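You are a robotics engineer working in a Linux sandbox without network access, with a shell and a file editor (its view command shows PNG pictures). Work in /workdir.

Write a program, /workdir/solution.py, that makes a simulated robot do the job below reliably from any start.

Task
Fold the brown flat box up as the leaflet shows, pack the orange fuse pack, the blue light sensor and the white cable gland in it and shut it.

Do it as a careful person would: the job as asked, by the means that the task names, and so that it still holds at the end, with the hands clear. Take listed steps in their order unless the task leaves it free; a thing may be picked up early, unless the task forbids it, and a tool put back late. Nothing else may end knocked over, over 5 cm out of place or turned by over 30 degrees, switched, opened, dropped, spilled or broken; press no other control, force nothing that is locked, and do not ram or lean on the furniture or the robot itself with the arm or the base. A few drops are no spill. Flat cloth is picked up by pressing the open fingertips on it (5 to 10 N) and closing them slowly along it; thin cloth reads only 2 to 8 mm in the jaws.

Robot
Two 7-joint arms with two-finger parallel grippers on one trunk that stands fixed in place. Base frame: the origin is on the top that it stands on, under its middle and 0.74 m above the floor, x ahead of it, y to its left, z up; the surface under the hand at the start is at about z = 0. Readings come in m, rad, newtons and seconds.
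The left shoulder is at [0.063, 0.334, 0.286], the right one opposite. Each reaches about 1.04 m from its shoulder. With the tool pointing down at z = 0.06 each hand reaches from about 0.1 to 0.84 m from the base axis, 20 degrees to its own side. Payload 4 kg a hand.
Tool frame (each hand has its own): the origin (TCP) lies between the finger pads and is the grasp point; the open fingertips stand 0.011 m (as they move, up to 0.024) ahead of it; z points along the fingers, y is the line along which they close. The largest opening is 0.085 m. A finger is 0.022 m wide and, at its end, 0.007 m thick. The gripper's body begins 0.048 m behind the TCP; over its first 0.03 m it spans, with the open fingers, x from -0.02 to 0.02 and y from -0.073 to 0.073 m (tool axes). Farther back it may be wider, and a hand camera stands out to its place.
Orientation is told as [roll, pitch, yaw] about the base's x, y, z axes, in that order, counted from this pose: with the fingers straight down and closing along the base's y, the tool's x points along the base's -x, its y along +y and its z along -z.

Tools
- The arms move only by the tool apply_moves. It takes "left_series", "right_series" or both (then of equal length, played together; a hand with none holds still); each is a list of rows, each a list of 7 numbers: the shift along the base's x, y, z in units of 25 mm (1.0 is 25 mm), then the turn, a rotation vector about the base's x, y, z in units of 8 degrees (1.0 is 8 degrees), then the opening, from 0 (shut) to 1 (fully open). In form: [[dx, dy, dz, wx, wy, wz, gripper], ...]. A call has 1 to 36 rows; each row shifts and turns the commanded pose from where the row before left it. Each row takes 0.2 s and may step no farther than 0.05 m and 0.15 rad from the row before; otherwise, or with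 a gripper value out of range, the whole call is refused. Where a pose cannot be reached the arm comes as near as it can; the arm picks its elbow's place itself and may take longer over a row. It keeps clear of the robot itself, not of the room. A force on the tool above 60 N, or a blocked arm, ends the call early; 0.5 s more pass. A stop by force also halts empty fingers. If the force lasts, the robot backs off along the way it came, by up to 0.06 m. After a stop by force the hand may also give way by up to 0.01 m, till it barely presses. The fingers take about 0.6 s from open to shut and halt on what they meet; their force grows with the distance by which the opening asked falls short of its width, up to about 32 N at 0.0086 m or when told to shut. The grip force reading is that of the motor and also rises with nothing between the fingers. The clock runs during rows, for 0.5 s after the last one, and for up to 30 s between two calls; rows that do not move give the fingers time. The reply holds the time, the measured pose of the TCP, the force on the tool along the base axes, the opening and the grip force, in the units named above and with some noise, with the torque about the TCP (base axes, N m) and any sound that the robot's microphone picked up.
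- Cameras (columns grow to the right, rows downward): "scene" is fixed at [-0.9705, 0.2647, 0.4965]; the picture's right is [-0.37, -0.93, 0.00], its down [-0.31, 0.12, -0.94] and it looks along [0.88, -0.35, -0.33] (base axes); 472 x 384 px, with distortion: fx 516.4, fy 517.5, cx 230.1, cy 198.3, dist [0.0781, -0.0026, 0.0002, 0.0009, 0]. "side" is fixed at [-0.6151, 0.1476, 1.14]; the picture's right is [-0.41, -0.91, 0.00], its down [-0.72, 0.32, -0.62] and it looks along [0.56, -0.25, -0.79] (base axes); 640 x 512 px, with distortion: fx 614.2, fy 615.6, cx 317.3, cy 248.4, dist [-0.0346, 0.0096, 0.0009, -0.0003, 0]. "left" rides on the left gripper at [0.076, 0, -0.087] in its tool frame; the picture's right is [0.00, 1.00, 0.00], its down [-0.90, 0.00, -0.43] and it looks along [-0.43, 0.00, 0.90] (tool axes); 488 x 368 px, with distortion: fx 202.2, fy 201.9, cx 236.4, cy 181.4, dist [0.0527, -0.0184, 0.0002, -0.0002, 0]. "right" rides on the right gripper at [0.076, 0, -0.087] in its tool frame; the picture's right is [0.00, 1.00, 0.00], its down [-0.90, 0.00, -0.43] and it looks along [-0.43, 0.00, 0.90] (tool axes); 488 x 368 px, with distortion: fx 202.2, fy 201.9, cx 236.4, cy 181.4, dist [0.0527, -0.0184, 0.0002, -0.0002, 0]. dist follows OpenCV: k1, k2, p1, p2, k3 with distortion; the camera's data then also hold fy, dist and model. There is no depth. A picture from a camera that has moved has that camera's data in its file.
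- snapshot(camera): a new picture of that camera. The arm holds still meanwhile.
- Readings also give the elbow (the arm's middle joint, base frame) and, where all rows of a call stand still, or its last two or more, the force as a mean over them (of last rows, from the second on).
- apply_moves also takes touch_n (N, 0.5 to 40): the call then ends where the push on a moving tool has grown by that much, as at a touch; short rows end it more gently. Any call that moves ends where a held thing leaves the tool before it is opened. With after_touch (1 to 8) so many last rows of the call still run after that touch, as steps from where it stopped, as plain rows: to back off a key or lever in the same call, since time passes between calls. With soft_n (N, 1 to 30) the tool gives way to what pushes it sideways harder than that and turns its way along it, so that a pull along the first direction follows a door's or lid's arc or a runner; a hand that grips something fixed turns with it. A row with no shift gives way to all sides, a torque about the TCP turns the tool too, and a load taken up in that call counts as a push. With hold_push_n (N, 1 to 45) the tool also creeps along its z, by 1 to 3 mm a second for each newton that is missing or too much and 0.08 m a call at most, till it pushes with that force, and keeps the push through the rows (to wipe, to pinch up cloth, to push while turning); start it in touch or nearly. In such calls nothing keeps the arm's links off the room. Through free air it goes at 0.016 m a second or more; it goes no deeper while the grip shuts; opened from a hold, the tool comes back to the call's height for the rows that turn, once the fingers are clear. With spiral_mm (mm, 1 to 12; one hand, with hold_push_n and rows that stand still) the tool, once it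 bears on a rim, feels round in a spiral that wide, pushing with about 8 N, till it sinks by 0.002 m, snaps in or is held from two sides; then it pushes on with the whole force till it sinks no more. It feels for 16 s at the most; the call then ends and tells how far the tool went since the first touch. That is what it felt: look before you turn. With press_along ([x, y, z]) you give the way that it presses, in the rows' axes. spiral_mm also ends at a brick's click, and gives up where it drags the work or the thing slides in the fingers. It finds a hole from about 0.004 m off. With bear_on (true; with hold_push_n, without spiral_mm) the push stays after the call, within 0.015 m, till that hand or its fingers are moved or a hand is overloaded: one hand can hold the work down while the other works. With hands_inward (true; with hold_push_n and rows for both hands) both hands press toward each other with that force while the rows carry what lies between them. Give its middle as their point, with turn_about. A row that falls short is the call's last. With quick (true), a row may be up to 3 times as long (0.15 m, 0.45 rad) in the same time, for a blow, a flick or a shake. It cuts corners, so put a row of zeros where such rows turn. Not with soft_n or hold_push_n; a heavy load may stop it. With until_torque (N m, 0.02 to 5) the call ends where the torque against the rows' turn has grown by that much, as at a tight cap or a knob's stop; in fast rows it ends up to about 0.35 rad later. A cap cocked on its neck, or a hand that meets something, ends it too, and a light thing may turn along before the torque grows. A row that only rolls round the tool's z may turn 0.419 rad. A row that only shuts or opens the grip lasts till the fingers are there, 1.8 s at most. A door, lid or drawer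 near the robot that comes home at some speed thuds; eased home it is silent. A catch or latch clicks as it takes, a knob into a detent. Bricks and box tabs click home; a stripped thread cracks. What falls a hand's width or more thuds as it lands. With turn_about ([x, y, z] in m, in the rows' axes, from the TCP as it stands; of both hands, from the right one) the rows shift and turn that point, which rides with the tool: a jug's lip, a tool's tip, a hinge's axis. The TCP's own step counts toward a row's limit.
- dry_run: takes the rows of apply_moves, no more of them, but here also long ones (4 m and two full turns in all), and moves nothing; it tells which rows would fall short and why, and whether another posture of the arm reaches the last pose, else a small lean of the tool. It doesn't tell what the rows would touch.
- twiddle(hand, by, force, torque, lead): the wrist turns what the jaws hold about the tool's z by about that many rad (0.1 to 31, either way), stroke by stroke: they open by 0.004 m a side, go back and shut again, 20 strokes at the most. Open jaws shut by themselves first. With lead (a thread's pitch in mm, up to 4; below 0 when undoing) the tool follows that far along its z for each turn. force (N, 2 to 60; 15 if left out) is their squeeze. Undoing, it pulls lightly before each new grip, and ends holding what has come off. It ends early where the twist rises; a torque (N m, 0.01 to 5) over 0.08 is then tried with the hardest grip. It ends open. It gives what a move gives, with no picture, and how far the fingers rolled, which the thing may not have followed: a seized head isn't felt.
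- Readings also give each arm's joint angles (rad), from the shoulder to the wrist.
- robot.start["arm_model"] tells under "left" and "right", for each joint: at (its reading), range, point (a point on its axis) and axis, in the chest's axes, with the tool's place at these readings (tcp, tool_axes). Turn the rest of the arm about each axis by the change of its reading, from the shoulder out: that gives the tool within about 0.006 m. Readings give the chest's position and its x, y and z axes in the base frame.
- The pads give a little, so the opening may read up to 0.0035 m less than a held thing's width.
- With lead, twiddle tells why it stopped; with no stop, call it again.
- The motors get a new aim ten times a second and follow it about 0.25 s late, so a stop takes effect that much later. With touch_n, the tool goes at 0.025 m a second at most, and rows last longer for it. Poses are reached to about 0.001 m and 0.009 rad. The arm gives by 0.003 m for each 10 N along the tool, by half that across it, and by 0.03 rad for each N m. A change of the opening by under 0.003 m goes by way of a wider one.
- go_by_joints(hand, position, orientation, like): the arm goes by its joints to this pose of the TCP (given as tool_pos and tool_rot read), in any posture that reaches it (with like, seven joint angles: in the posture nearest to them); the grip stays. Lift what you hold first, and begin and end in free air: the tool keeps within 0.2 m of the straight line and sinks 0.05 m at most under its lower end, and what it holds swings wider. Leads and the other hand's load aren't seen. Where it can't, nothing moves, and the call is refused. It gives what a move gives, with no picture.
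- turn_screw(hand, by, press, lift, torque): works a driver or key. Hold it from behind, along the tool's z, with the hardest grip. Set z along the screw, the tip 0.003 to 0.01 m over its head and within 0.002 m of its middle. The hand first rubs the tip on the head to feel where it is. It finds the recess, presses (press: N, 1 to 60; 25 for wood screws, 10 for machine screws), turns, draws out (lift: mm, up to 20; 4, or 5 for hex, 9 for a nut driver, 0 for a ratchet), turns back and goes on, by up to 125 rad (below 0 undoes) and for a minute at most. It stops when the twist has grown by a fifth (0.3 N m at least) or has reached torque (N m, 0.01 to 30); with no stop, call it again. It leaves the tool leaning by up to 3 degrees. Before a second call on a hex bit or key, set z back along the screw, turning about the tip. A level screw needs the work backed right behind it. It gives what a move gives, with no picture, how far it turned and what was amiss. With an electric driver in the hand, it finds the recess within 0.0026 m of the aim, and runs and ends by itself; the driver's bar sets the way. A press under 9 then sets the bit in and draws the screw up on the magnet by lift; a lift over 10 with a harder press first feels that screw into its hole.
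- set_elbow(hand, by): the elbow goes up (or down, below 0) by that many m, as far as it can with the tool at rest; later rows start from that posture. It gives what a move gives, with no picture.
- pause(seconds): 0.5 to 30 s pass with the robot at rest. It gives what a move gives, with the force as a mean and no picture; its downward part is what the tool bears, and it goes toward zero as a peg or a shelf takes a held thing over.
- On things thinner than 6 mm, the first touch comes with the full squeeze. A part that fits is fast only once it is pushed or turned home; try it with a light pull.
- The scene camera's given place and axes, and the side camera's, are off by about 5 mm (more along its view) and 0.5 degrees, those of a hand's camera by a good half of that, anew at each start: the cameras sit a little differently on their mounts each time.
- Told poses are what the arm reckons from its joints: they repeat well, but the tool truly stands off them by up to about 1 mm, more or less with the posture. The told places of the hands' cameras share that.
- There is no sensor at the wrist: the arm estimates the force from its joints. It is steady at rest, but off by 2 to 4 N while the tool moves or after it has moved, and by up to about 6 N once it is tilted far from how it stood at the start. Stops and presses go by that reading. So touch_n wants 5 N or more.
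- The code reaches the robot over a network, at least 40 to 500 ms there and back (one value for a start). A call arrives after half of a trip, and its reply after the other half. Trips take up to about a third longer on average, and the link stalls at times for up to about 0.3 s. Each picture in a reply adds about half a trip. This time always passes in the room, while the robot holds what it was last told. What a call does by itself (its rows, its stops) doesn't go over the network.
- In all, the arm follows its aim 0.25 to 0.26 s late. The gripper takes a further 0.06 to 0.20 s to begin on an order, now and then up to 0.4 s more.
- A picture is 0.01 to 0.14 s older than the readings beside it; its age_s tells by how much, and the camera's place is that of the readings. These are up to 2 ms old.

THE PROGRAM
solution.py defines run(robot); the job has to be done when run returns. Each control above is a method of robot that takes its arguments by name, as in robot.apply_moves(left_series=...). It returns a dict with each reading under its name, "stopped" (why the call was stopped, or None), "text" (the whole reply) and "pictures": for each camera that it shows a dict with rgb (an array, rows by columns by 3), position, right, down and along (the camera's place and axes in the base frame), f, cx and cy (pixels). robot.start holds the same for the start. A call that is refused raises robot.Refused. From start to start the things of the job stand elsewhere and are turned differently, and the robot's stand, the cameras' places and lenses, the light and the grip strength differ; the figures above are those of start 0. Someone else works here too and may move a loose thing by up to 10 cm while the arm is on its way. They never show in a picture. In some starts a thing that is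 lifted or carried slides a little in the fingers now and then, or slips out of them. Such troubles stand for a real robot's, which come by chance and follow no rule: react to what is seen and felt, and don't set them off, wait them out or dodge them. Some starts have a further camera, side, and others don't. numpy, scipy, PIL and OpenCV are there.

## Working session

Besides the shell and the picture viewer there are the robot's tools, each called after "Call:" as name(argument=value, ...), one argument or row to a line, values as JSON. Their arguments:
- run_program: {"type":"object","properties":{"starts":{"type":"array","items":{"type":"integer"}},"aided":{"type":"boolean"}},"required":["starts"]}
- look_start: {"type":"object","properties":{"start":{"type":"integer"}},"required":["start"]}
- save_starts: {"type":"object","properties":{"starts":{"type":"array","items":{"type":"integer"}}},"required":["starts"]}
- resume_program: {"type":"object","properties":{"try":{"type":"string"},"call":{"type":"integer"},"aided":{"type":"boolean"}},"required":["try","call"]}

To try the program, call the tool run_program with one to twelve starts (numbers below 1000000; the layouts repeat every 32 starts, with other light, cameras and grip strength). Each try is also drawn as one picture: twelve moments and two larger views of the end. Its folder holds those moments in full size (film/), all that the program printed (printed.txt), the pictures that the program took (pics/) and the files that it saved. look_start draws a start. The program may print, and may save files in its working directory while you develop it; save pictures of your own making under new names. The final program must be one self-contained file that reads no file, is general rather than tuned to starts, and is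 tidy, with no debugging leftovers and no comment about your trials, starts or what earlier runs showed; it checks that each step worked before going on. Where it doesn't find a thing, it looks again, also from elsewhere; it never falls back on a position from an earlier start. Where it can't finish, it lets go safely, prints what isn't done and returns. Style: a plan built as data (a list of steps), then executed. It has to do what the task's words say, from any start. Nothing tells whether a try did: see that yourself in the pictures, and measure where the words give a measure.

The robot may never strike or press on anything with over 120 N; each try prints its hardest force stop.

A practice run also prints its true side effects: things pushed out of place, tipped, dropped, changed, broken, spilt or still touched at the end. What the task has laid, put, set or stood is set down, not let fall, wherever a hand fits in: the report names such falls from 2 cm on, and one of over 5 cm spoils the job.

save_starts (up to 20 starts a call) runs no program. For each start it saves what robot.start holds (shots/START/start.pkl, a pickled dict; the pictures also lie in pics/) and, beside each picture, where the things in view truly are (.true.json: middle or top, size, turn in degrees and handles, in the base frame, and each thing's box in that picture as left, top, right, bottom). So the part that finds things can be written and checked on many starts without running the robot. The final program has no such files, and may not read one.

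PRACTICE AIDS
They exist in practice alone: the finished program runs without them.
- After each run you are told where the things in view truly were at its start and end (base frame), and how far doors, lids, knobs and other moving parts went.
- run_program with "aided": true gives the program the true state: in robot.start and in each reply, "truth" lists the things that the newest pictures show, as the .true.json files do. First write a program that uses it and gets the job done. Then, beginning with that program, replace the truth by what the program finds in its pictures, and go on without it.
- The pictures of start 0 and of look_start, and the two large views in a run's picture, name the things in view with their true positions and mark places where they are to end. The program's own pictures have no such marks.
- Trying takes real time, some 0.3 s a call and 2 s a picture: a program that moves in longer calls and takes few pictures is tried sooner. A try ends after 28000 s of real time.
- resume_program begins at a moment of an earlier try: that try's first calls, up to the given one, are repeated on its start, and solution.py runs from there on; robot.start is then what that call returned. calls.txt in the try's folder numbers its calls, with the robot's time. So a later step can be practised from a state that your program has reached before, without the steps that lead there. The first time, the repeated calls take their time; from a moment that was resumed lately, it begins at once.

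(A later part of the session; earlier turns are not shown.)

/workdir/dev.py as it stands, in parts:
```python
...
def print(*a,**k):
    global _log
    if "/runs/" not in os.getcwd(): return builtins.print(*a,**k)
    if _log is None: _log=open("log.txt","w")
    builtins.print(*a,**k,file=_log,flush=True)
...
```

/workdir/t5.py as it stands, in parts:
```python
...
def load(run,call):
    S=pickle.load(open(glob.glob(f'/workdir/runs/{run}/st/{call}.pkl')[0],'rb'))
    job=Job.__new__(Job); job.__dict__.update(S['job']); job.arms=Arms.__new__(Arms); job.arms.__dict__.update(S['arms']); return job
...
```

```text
done: shut the lid

start 86: the program ran to its end; ended at 1205 s after 549 calls; force stops 3, the hardest at 76 N; side effects: none; picture: runs/069_start86/film.png
truly, at the start (base frame, m): brown flat box middle [0.212, -0.179, 0.002], turned -179.0 degrees; orange fuse pack middle [0.196, 0.08, 0.009], turned -15.0 degrees; brown flat box inside top [0.212, -0.181, 0.003], turned -179.0 degrees; blue light sensor middle [0.245, 0.247, 0.009], turned -128.0 degrees; white cable gland middle [0.145, 0.188, 0.01], turned 135.0 degrees; brown flat box left side middle [0.334, -0.178, 0.002], turned to 0.0 degrees (shut 90.0, open 0.0); brown flat box left front ear middle [0.333, -0.07, 0.002], turned to -0.0 degrees (shut 90.0, open 0.0); brown flat box left back ear middle [0.335, -0.284, 0.002], turned to 0.0 degrees (shut 90.0, open 0.0); brown flat box front wall middle [0.211, -0.072, 0.002], turned to -0.0 degrees (shut 90.0, open 0.0); brown flat box wall top middle [0.21, -0.043, 0.002], turned to -0.0 degrees (shut 90.0, open 0.0); brown flat box back wall middle [0.213, -0.286, 0.002], turned to -0.0 degrees (shut 90.0, open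 0.0); brown flat box left lid wing middle [0.326, -0.39, 0.002], turned to 0.0 degrees (shut 90.0, open 0.0); brown flat box inner wall middle [0.21, -0.015, 0.002], turned to -0.0 degrees (shut 90.0, open 0.0); brown flat box lid middle [0.215, -0.388, 0.002], turned to 0.0 degrees (shut 90.0, open 0.0)
truly, at the end (base frame, m): brown flat box middle [0.083, 0.165, 0.002], turned -86.0 degrees; orange fuse pack middle [0.073, 0.205, 0.012], turned -84.0 degrees; blue light sensor middle [0.082, 0.131, 0.012], turned 95.0 degrees; brown flat box wall top middle [0.004, 0.159, 0.053], turned to 88.3 degrees (shut 90.0, open 0.0); brown flat box lid flap middle [0.012, 0.16, 0.035], turned to 88.3 degrees (shut 90.0, open 0.0); brown flat box front wall middle [0.001, 0.159, 0.027], turned to 89.4 degrees (shut 90.0, open 0.0); brown flat box inner wall middle [0.008, 0.16, 0.028], turned to 90.9 degrees (shut 90.0, open 0.0); brown flat box lid middle [0.09, 0.166, 0.054], turned to 91.2 degrees (shut 90.0, open 0.0); brown flat box back wall middle [0.165, 0.172, 0.027], turned to 87.5 degrees (shut 90.0, open 0.0); brown flat box left front ear middle [-0.001, 0.226, 0.027], turned to 89.6 degrees (shut 90.0, open 0.0); brown flat box right front ear middle [0.009, 0.092, 0.027], turned to 89.6 degrees (shut 90.0, open 0.0); brown flat box right back ear middle [0.166, 0.103, 0.027], turned to 89.5 degrees (shut 90.0, open 0.0); brown flat box left back ear middle [0.156, 0.239, 0.027], turned to 89.5 degrees (shut 90.0, open 0.0); brown flat box right lid wing middle [0.093, 0.077, 0.035], turned to 99.8 degrees (shut 90.0, open 0.0); brown flat box left lid wing middle [0.079, 0.254, 0.035], turned to 98.6 degrees (shut 90.0, open 0.0); brown flat box right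 side middle [0.09, 0.069, 0.027], turned to 90.1 degrees (shut 90.0, open 0.0)
truly, parts that move: brown flat box left side turns from 90 (shut) to 0 (open) degrees: 0 at the start, 0 to 151.6 on the way, 90 at the end; brown flat box left front ear turns from 90 (shut) to 0 (open) degrees: -0 at the start, -39.3 to 149.3 on the way, 89.6 at the end; brown flat box left back ear turns from 90 (shut) to 0 (open) degrees: 0 at the start, -39.7 to 146.2 on the way, 89.5 at the end; brown flat box front wall turns from 90 (shut) to 0 (open) degrees: -0 at the start, -0 to 90.6 on the way, 89.4 at the end; brown flat box wall top turns from 90 (shut) to 0 (open) degrees: -0 at the start, -0 to 98.3 on the way, 88.3 at the end; brown flat box back wall turns from 90 (shut) to 0 (open) degrees: -0 at the start, -0.4 to 90.5 on the way, 87.5 at the end; brown flat box left lid wing turns from 90 (shut) to 0 (open) degrees: 0 at the start, 0 to 168.4 on the way, 98.6 at the end; brown flat box inner wall turns from 90 (shut) to 0 (open) degrees: -0 at the start, -0 to 108.5 on the way, 90.9 at the end
moving the blue light sensor: stopped in row 10 (right hand): the held thing left the tool; the commanded pose is now the measured one
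done: fold the sides up
done: turn the left back ear in
done: turn the right back ear in
done: turn the left front ear in
done: turn the right front ear in
done: crease the front wall
done: roll the inner wall in and lock its tabs
done: see that the left back ear is still in
done: see that the right back ear is still in
done: fold the lid's wings
done: fold the lid's flap
done: fold the back wall up
done: pack the orange fuse pack
done: pack the blue light sensor
done: pack the white cable gland
shut the lid: stopped (right hand): the force on the tool passed its limit at 64 N (the readings are from after the stop); the commanded pose is now the measured one
shut the lid: not yet as it should be
shut the lid: stopped (right hand): the force on the tool passed its limit at 76 N (the readings are from after the stop); the commanded pose is now the measured one
shut the lid, while checking: stopped (right hand): the force on the tool passed its limit at 67 N (the readings are from after the stop); the commanded pose is now the measured one
done: shut the lid

start 88: the program ran to its end; ended at 961 s after 410 calls; force stops 0; side effects: none; picture: runs/069_start88/film.png
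truly, at the start (base frame, m): brown flat box middle [0.283, -0.349, 0.002], turned 24.0 degrees; orange fuse pack middle [0.467, -0.566, 0.009], turned 10.0 degrees; brown flat box inside top [0.282, -0.347, 0.003], turned 24.0 degrees; blue light sensor middle [0.574, -0.634, 0.009], turned 23.0 degrees; white cable gland middle [0.555, -0.554, 0.01], turned -41.0 degrees; leaflet middle [0.546, -0.141, 0.133], turned -56.0 degrees; brown flat box right front ear middle [0.438, -0.397, 0.002], turned to -0.0 degrees (shut 90.0, open 0.0); brown flat box inner wall middle [0.35, -0.499, 0.002], turned to -0.0 degrees (shut 90.0, open 0.0); brown flat box wall top middle [0.339, -0.473, 0.002], turned to -0.0 degrees (shut 90.0, open 0.0); brown flat box front wall middle [0.327, -0.447, 0.002], turned to -0.0 degrees (shut 90.0, open 0.0); brown flat box right lid wing middle [0.298, -0.109, 0.002], turned to 0.0 degrees (shut 90.0, open 0.0); brown flat box right back ear middle [0.351, -0.202, 0.002], turned to 0.0 degrees (shut 90.0, open 0.0); brown flat box right side middle [0.394, -0.299, 0.002], turned to 0.0 degrees (shut 90.0, open 0.0); brown flat box left front ear middle [0.216, -0.497, 0.002], turned to -0.0 degrees (shut 90.0, open 0.0)
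truly, at the end (base frame, m): brown flat box middle [0.401, -0.375, 0.002], turned 42.0 degrees; orange fuse pack middle [0.375, -0.403, 0.012], turned 42.0 degrees; brown flat box inside top [0.4, -0.373, 0.003], turned 42.0 degrees; blue light sensor middle [0.44, -0.343, 0.012], turned 42.0 degrees; white cable gland middle [0.375, -0.346, 0.013], turned -48.0 degrees; brown flat box wall top middle [0.454, -0.433, 0.053], turned to 85.8 degrees (shut 90.0, open 0.0); brown flat box front wall middle [0.456, -0.435, 0.027], turned to 89.5 degrees (shut 90.0, open 0.0); brown flat box lid middle [0.396, -0.369, 0.049], turned to 94.6 degrees (shut 90.0, open 0.0); brown flat box inner wall middle [0.451, -0.43, 0.028], turned to 93.4 degrees (shut 90.0, open 0.0); brown flat box lid flap middle [0.448, -0.427, 0.025], turned to 85.1 degrees (shut 90.0, open 0.0); brown flat box back wall middle [0.346, -0.313, 0.027], turned to 87.7 degrees (shut 90.0, open 0.0); brown flat box right front ear middle [0.503, -0.388, 0.027], turned to 89.6 degrees (shut 90.0, open 0.0); brown flat box left front ear middle [0.404, -0.478, 0.027], turned to 89.6 degrees (shut 90.0, open 0.0); brown flat box right back ear middle [0.399, -0.271, 0.027], turned to 89.5 degrees (shut 90.0, open 0.0); brown flat box left back ear middle [0.298, -0.362, 0.027], turned to 89.5 degrees (shut 90.0, open 0.0); brown flat box right lid wing middle [0.464, -0.312, 0.03], turned to 98.9 degrees (shut 90.0, open 0.0)
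truly, parts that move: brown flat box right front ear turns from 90 (shut) to 0 (open) degrees: -0 at the start, -20.6 to 148.3 on the way, 89.6 at the end; brown flat box inner wall turns from 90 (shut) to 0 (open) degrees: -0 at the start, -0 to 110.6 on the way, 93.4 at the end; brown flat box wall top turns from 90 (shut) to 0 (open) degrees: -0 at the start, -0 to 98.4 on the way, 85.8 at the end; brown flat box front wall turns from 90 (shut) to 0 (open) degrees: -0 at the start, -0.1 to 91.4 on the way, 89.5 at the end; brown flat box right lid wing turns from 90 (shut) to 0 (open) degrees: 0 at the start, 0 to 168.4 on the way, 98.9 at the end; brown flat box right back ear turns from 90 (shut) to 0 (open) degrees: 0 at the start, -20.9 to 148.9 on the way, 89.5 at the end; brown flat box right side turns from 90 (shut) to 0 (open) degrees: 0 at the start, 0 to 145.5 on the way, 90.3 at the end; brown flat box left front ear turns from 90 (shut) to 0 (open) degrees: -0 at the start, -19.2 to 145.9 on the way, 89.6 at the end
done: fold the sides up
done: turn the left back ear in
done: turn the right back ear in
done: turn the left front ear in
done: turn the right front ear in
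done: crease the front wall
done: roll the inner wall in and lock its tabs
done: see that the left back ear is still in
done: see that the right back ear is still in
done: fold the lid's wings
done: fold the lid's flap
done: fold the back wall up
done: pack the orange fuse pack
done: pack the blue light sensor
done: pack the white cable gland
done: shut the lid
```

View /workdir/runs/069_start86/film.png

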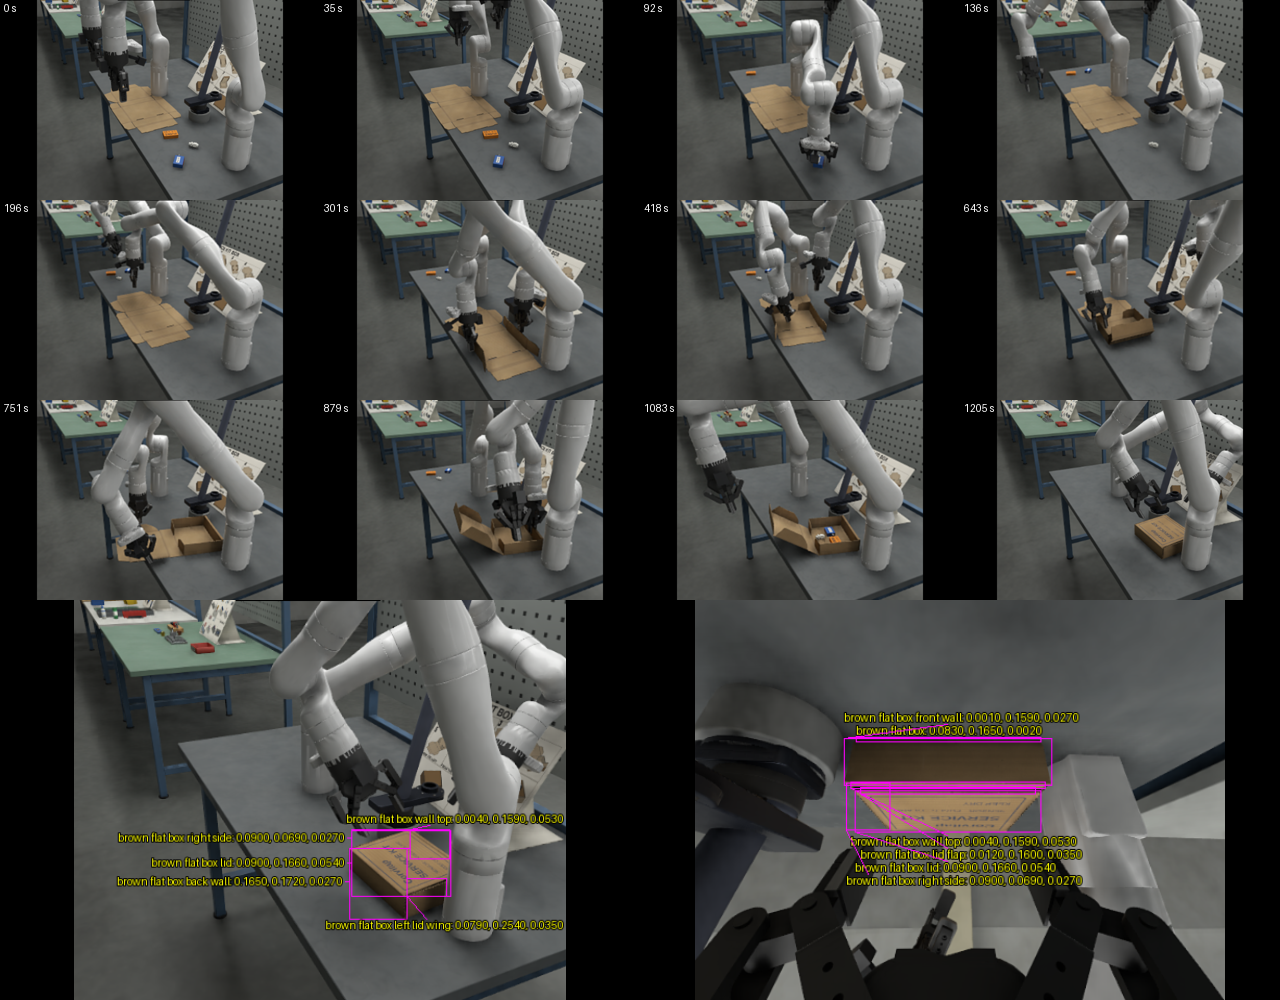

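```bash
cd /workdir; ls runs/069_start86 runs/069_start86/film; tail -60 runs/069_start86/calls.txt | cut -c1-260; cat src/2_arms.py | head -60
```

```text
runs/069_start86:
calls.txt
film
film.png
pics
printed.txt
solution.py

runs/069_start86/film:
00_0s.png
01_35s.png
02_92s.png
03_136s.png
04_196s.png
05_301s.png
06_418s.png
07_643s.png
08_751s.png
09_879s.png
10_1083s.png
11_1205s.png
490 1049.5 s go_by_joints
491 1056.7 s go_by_joints
492 1065.9 s go_by_joints
493 1070.8 s go_by_joints
494 1073.9 s go_by_joints
495 1074.1 s snapshot
496 1074.3 s snapshot
497 1076.7 s apply_moves
498 1078.7 s go_by_joints
499 1083.5 s go_by_joints
500 1086.7 s go_by_joints
501 1089.4 s go_by_joints
502 1089.5 s snapshot
503 1095.5 s go_by_joints
504 1097.5 s go_by_joints
505 1100.8 s go_by_joints
506 1103.3 s go_by_joints
507 1105.8 s go_by_joints
508 1109.0 s go_by_joints
509 1109.1 s snapshot
510 1109.3 s snapshot
511 1116.5 s go_by_joints
512 1119.8 s go_by_joints
513 1125.5 s go_by_joints
514 1129.1 s go_by_joints
515 1132.4 s go_by_joints
516 1133.6 s apply_moves
517 1133.7 s snapshot
518 1134.7 s apply_moves
519 1136.0 s apply_moves
520 1138.6 s apply_moves
521 1139.8 s apply_moves
522 1142.2 s apply_moves
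523 1143.4 s apply_moves
524 1145.5 s apply_moves
525 1145.6 s snapshot
526 1147.5 s go_by_joints
527 1155.8 s go_by_joints
528 1158.7 s go_by_joints
529 1164.6 s go_by_joints
530 1165.8 s apply_moves
531 1166.0 s snapshot
532 1166.2 s snapshot
533 1167.2 s apply_moves
534 1171.3 s apply_moves
535 1172.5 s apply_moves
536 1180.3 s apply_moves
537 1182.3 s apply_moves
538 1186.5 s apply_moves
539 1188.3 s apply_moves
540 1189.1 s apply_moves
541 1192.0 s apply_moves
542 1193.8 s apply_moves
543 1195.2 s apply_moves
544 1196.6 s apply_moves
545 1200.2 s pause
546 1203.4 s apply_moves
547 1204.9 s apply_moves
548 1205.0 s snapshot
549 1205.2 s snapshot


# ---------------------------------------------------------------- the arms

HANDS = ("left", "right")
OTHER = {"left": "right", "right": "left"}
UPPER_ARM, FOREARM, WRIST_TO_TCP = 420.8, 314.4, 309.5
SHOULDER = {"left": np.array([60, 330, 285.8]), "right": np.array([60, -330, 285.8])}
JOINT_SIGN = {"left": np.array([-1, 1, 1, 1, 1, 1, 1]), "right": np.array([1, 1, -1, 1, -1, 1, -1])}
JOINT_LOW = np.array([-3.054, -2.199, -3.054, 0.035, -3.054, -2.042, -3.054])
JOINT_HIGH = np.array([3.054, 2.199, 3.054, 2.531, 3.054, 2.042, 3.054])
FLANGE = np.diag([-1.0, -1, 1])
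TOOL_DOWN = np.diag([-1.0, 1, -1])
OPEN = 85.0
CAMERA_AT = np.array([76.0, 0, -87])
POSTS = [(np.array(a, float), np.array(b, float), radius) for a, b, radius in [
    ((0, 0, 0), (0, 0, 40), 50), ((-85, 0, 90), (30, 0, 90), 36), ((0, 0, 100), (-190, 0, 820), 24),
    ((-190, -40, 860), (-190, 40, 860), 110), *[(top * [1, 1, 0], top, 56) for top in SHOULDER.values()]]]


class Pose(NamedTuple):
    """Where the TCP is, the tool's axes, and the opening."""
    point: np.ndarray
    axes: np.ndarray
    opening: float

    def at(self, place):
        return Pose(to_world(place, self.point[None])[0], spin(place[2]) @ self.axes, self.opening)

    def shifted(self, by):
        return self._replace(point=self.point + by)


def tip_ahead(opening):
    """How far the fingertips stand ahead of the TCP."""
    return np.sqrt(57.5 ** 2 - (37 - (OPEN - opening) / 2) ** 2) - 33


def tip_at(point, axes, opening=0.0, offset=(0, 0, 0)):
    """The pose that puts the middle of the fingertips, or a tool point that far from it, at a point."""
    return Pose(np.asarray(point, float) - axes @ (offset + Z * tip_ahead(opening)), axes, float(opening))


def tip_of(pose, offset=(0, 0, 0)):
    return pose.point + pose.axes @ (offset + Z * tip_ahead(pose.opening))


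def facing(camera):
    """Tool axes with the fingers straight down and the camera on the given side."""
    camera = unit(camera)
    return np.array([camera, np.cross(-Z, camera), -Z]).T


def lean(toward, angle):
    """The rotation that tips an upright hand's wrist toward a level direction."""
    return turn(np.cross(Z, toward), angle)


def hand_balls(opening):
    """Balls (x, y, z, radius) in the tool frame that hold the hand; the first four are the pads."""
```

```bash
cd /workdir && sed -n 455,492p runs/069_start86/calls.txt | tr '\n' ';'; ls runs/069_start86/pics | tail -30 | tr '\n' ' '; cat runs/069_start86/pics/$(ls runs/069_start86/pics | grep json | tail -1); sed -n 60,133p src/2_arms.py
```

```text
455 974.1 s apply_moves;456 974.2 s snapshot;457 975.6 s apply_moves;458 979.0 s apply_moves;459 980.7 s apply_moves;460 985.6 s apply_moves;461 985.7 s snapshot;462 988.1 s apply_moves;463 989.5 s apply_moves;464 991.0 s apply_moves;465 992.2 s apply_moves;466 993.8 s apply_moves;467 993.9 s snapshot;468 997.1 s go_by_joints;469 999.4 s go_by_joints;470 1002.9 s go_by_joints;471 1006.4 s go_by_joints;472 1007.5 s apply_moves;473 1007.6 s snapshot;474 1009.8 s go_by_joints;475 1009.9 s snapshot;476 1011.3 s apply_moves;477 1014.7 s apply_moves;478 1015.9 s apply_moves;479 1023.8 s apply_moves;480 1027.4 s apply_moves;481 1027.5 s snapshot;482 1030.7 s apply_moves;483 1032.1 s apply_moves;484 1033.6 s apply_moves;485 1034.8 s apply_moves;486 1036.4 s apply_moves;487 1036.6 s snapshot;488 1039.5 s go_by_joints;489 1042.0 s go_by_joints;490 1049.5 s go_by_joints;491 1056.7 s go_by_joints;492 1065.9 s go_by_joints;528_right.json 528_right.png 530_right.json 530_right.png 537_right.json 537_right.png 543_right.json 543_right.png 551_left.json 551_left.png 552_right.json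 552_right.png 559_right.json 559_right.png 566_left.json 566_left.png 567_right.json 567_right.png 574_right.json 574_right.png 583_right.json 583_right.png 589_left.json 589_left.png 590_right.json 590_right.png 607_left.json 607_left.png 608_right.json 608_right.png {"position": [-0.1775, 0.1445, 0.1541], "right": [-0.0894, 0.996, -0.0035], "down": [0.4126, 0.0403, 0.91], "along": [0.9065, 0.08, -0.4147], "f": 202.2, "cx": 236.4, "cy": 181.4, "fy": 201.9, "dist": [0.0527, -0.0184, 0.0002, -0.0002, 0], "model": "radial", "age_s": 0.025}    """Balls (x, y, z, radius) in the tool frame that hold the hand; the first four are the pads."""
    half, tip = opening / 2, tip_ahead(opening)
    fingers = [(half + 2, tip - 9, 10), (half + 3, tip - 26, 11), (half * 0.8 + 14, tip - 48, 16),
               (half * 0.45 + 28, -40, 17), (half * 0.2 + 44, -60, 19), (28, -66, 22)]
    balls = [(0, side * y, z, r) for y, z, r in fingers for side in (-1, 1)]
    balls += [(0, 0, -62, 20), (0, 0, -108, 42), (0, 0, -145, 43), (84, 0, -100, 25), (56, 0, -108, 18),
              (-40, 0, -102, 23), (62, -25, -165, 25), (62, 25, -165, 25), (0, 0, -195, 45), (0, 0, -250, 47)]
    return np.array(balls, float)


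def links(hand, q):
    """Elbow, wrist, TCP, tool axes and the joints' axes for joint angles (..., 7)."""
    angles = q * JOINT_SIGN[hand]
    R, axes, ahead = np.eye(3), [], []
    for i in range(7):
        R = R @ about(2 - i % 2, angles[..., i])
        axes.append(R[..., 2 - i % 2] * JOINT_SIGN[hand][i])
        ahead.append(R[..., 2])
    elbow = SHOULDER[hand] + UPPER_ARM * ahead[1]
    wrist = elbow + FOREARM * ahead[3]
    return elbow, wrist, wrist + WRIST_TO_TCP * ahead[5], R @ FLANGE, np.stack(axes, -2)


def elbow_for(hand, wrist, swing):
    """The elbow for a wrist point, swung by so many degrees from its highest place."""
    reach = np.clip(norm(wrist - SHOULDER[hand]), 110, UPPER_ARM + FOREARM - 0.01)[..., None]
    way = unit(wrist - SHOULDER[hand])
    along = (UPPER_ARM ** 2 - FOREARM ** 2 + reach ** 2) / (2 * reach)
    up = unit(Z - way * way[..., 2:])
    swing = np.asarray(swing, float)[..., None]
    out = cos(swing) * up + sin(swing) * np.cross(way, up)
    return SHOULDER[hand] + along * way + np.sqrt(np.maximum(UPPER_ARM ** 2 - along ** 2, 0)) * out


def postures(hand, points, axes, swing, flip):
    """Joint angles that reach poses, each with its swing of the elbow and its way of bending the wrist."""
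    wrist = points - WRIST_TO_TCP * axes[..., 2]
    elbow = elbow_for(hand, wrist, swing)

    def aim(v, sign=1):
        return np.arctan2(sign * v[:, 1], sign * v[:, 0]), sign * np.arccos(np.clip(v[:, 2], -1, 1))

    t1, t2 = aim(unit(elbow - SHOULDER[hand]))
    R = about(2, t1) @ about(1, t2)
    t3, t4 = aim(np.einsum("nji,nj->ni", R, unit(wrist - elbow)))
    rest = flipped(R @ about(2, t3) @ about(1, t4)) @ axes @ FLANGE
    t5, t6 = aim(rest[..., 2], flip)
    t7 = np.arctan2(flip * rest[:, 2, 1], -flip * rest[:, 2, 0])
    return np.stack([t1, t2, t3, t4, t5, t6, t7], -1) * JOINT_SIGN[hand]


def follow(hand, q, points, axes, share):
    """Joint angles after a share of the way to poses; the arm turns its joints as little as it can."""
    elbow, wrist, tcp, now, spins = links(hand, q)
    pivots = np.stack([np.broadcast_to(SHOULDER[hand], elbow.shape)] * 3 + [elbow] + [wrist] * 3, -2)
    effect = np.concatenate([np.cross(spins, tcp[..., None, :] - pivots) / 1000, spins], -1)
    miss = np.concatenate([(points - tcp) / 1000, rotvec(axes @ flipped(now))], -1)
    return q + share * (effect @ np.linalg.solve(flipped(effect) @ effect + 1e-5 * np.eye(6), miss[..., None]))[..., 0]


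def arm_balls(hand, elbow, wrist):
    """Balls along the upper arm (the first four) and the forearm."""
    upper = SHOULDER[hand] + (elbow - SHOULDER[hand])[..., None, :] * np.linspace(0.4, 1, 4)[:, None]
    fore = elbow[..., None, :] + (wrist - elbow)[..., None, :] * np.linspace(0.25, 1, 4)[:, None]
    return np.concatenate([upper, fore], -2), np.array([52, 48, 54, 60, 50, 44, 48, 54.0])


def body_balls(hand, q, opening):
    """The balls that hold the hand and the arm, for joint angles (..., 7)."""
    elbow, wrist, tcp, axes, _ = links(hand, q)
    balls = hand_balls(opening)
    centres, radii = arm_balls(hand, elbow, wrist)
    palm = tcp[..., None, :] + balls[:, :3] @ flipped(axes)
    return Balls(np.concatenate([palm, centres], -2), np.r_[balls[:, 3], radii])
```

View /workdir/runs/069_start86/film/10_1083s.png

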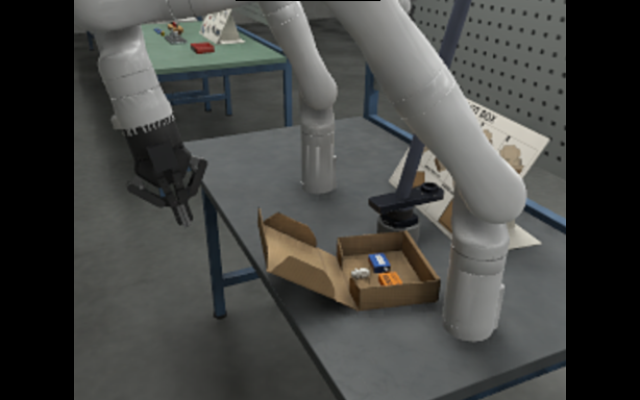

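```bash
cd /workdir && for n in 543_right 551_left 552_right 559_right 566_left 567_right 574_right 589_left 590_right; do echo $n $(python3 -c "
import json,numpy as np
d=json.load(open('runs/069_start86/pics/$n.json')); r,dn,a=[np.array(d[k]) for k in('right','down','along')]
R=np.array([r,dn,a]).T@np.linalg.inv(np.array([[0,1,0],[-.9,0,-.43],[-.43,0,.9]]).T)
print('tcp',(1000*np.array(d['position'])-R@[76,0,-87]).round(),'z',R[:,2].round(2),'x',R[:,0].round(2))"); done; python3 -c "
import pickle;R=pickle.load(open('rooms.pkl','rb'));print(R[22],R[5])
from PIL import Image
ims=[Image.open(f'runs/069_start86/pics/{n}.png') for n in ['551_left','552_right','559_right','566_left','567_right','590_right']]
o=Image.new('RGB',(488*3,368*2))
for i,m in enumerate(ims): o.paste(m,(488*(i%3),368*(i//3)))
o.save('/tmp/m.png')"
```

```text
543_right tcp [176. 123. 140.] z [-0.49 0.13 -0.87] x [ 0.84 -0.21 -0.5 ]
551_left tcp [412. 59. 239.] z [-0.35 0.3 -0.89] x [-0.32 -0.93 -0.19]
552_right tcp [-280. 13. 240.] z [-0.07 -0.09 -1. ] x [-0.95 -0.29 0.09]
559_right tcp [178. 117. 262.] z [-0. 0. -1.] x [-0.87 0.5 0. ]
566_left tcp [530. 175. 269.] z [-0.19 0.17 -0.97] x [-0.03 -0.99 -0.17]
567_right tcp [-229. 41. 178.] z [ 0.06 -0.24 -0.97] x [-0.99 -0.17 -0.01]
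574_right tcp [ 52. 147. 140.] z [ 0.05 0.2 -0.98] x [0.23 0.95 0.2 ]
589_left tcp [387. 185. 239.] z [-0.43 0.38 -0.82] x [-0.08 -0.92 -0.38]
590_right tcp [-50. 151. 118.] z [ 0.49 0.05 -0.87] x [-0.87 -0.09 -0.5 ]
{'box': array([ 212., -179., -179.]), 'leaflet': array([-231.        , -142.5       ,   86.69515353]), 'bench': array([  -5.90821098, -210.22762133,   90.19515353]), 'parts': {'orange fuse pack': array([196.,  80., -15.]), 'blue light sensor': array([ 245.,  247., -128.]), 'white cable gland': array([145., 188., 135.])}} {'box': array([ 10., 155.,   8.]), 'leaflet': array([328., 309., -89.]), 'bench': array([206.15030793, 202.        , -90.        ]), 'parts': {'orange fuse pack': array([ 175.,  -63., -150.]), 'blue light sensor': array([  13., -137., -140.]), 'white cable gland': array([  98., -168.,  -98.])}}
```

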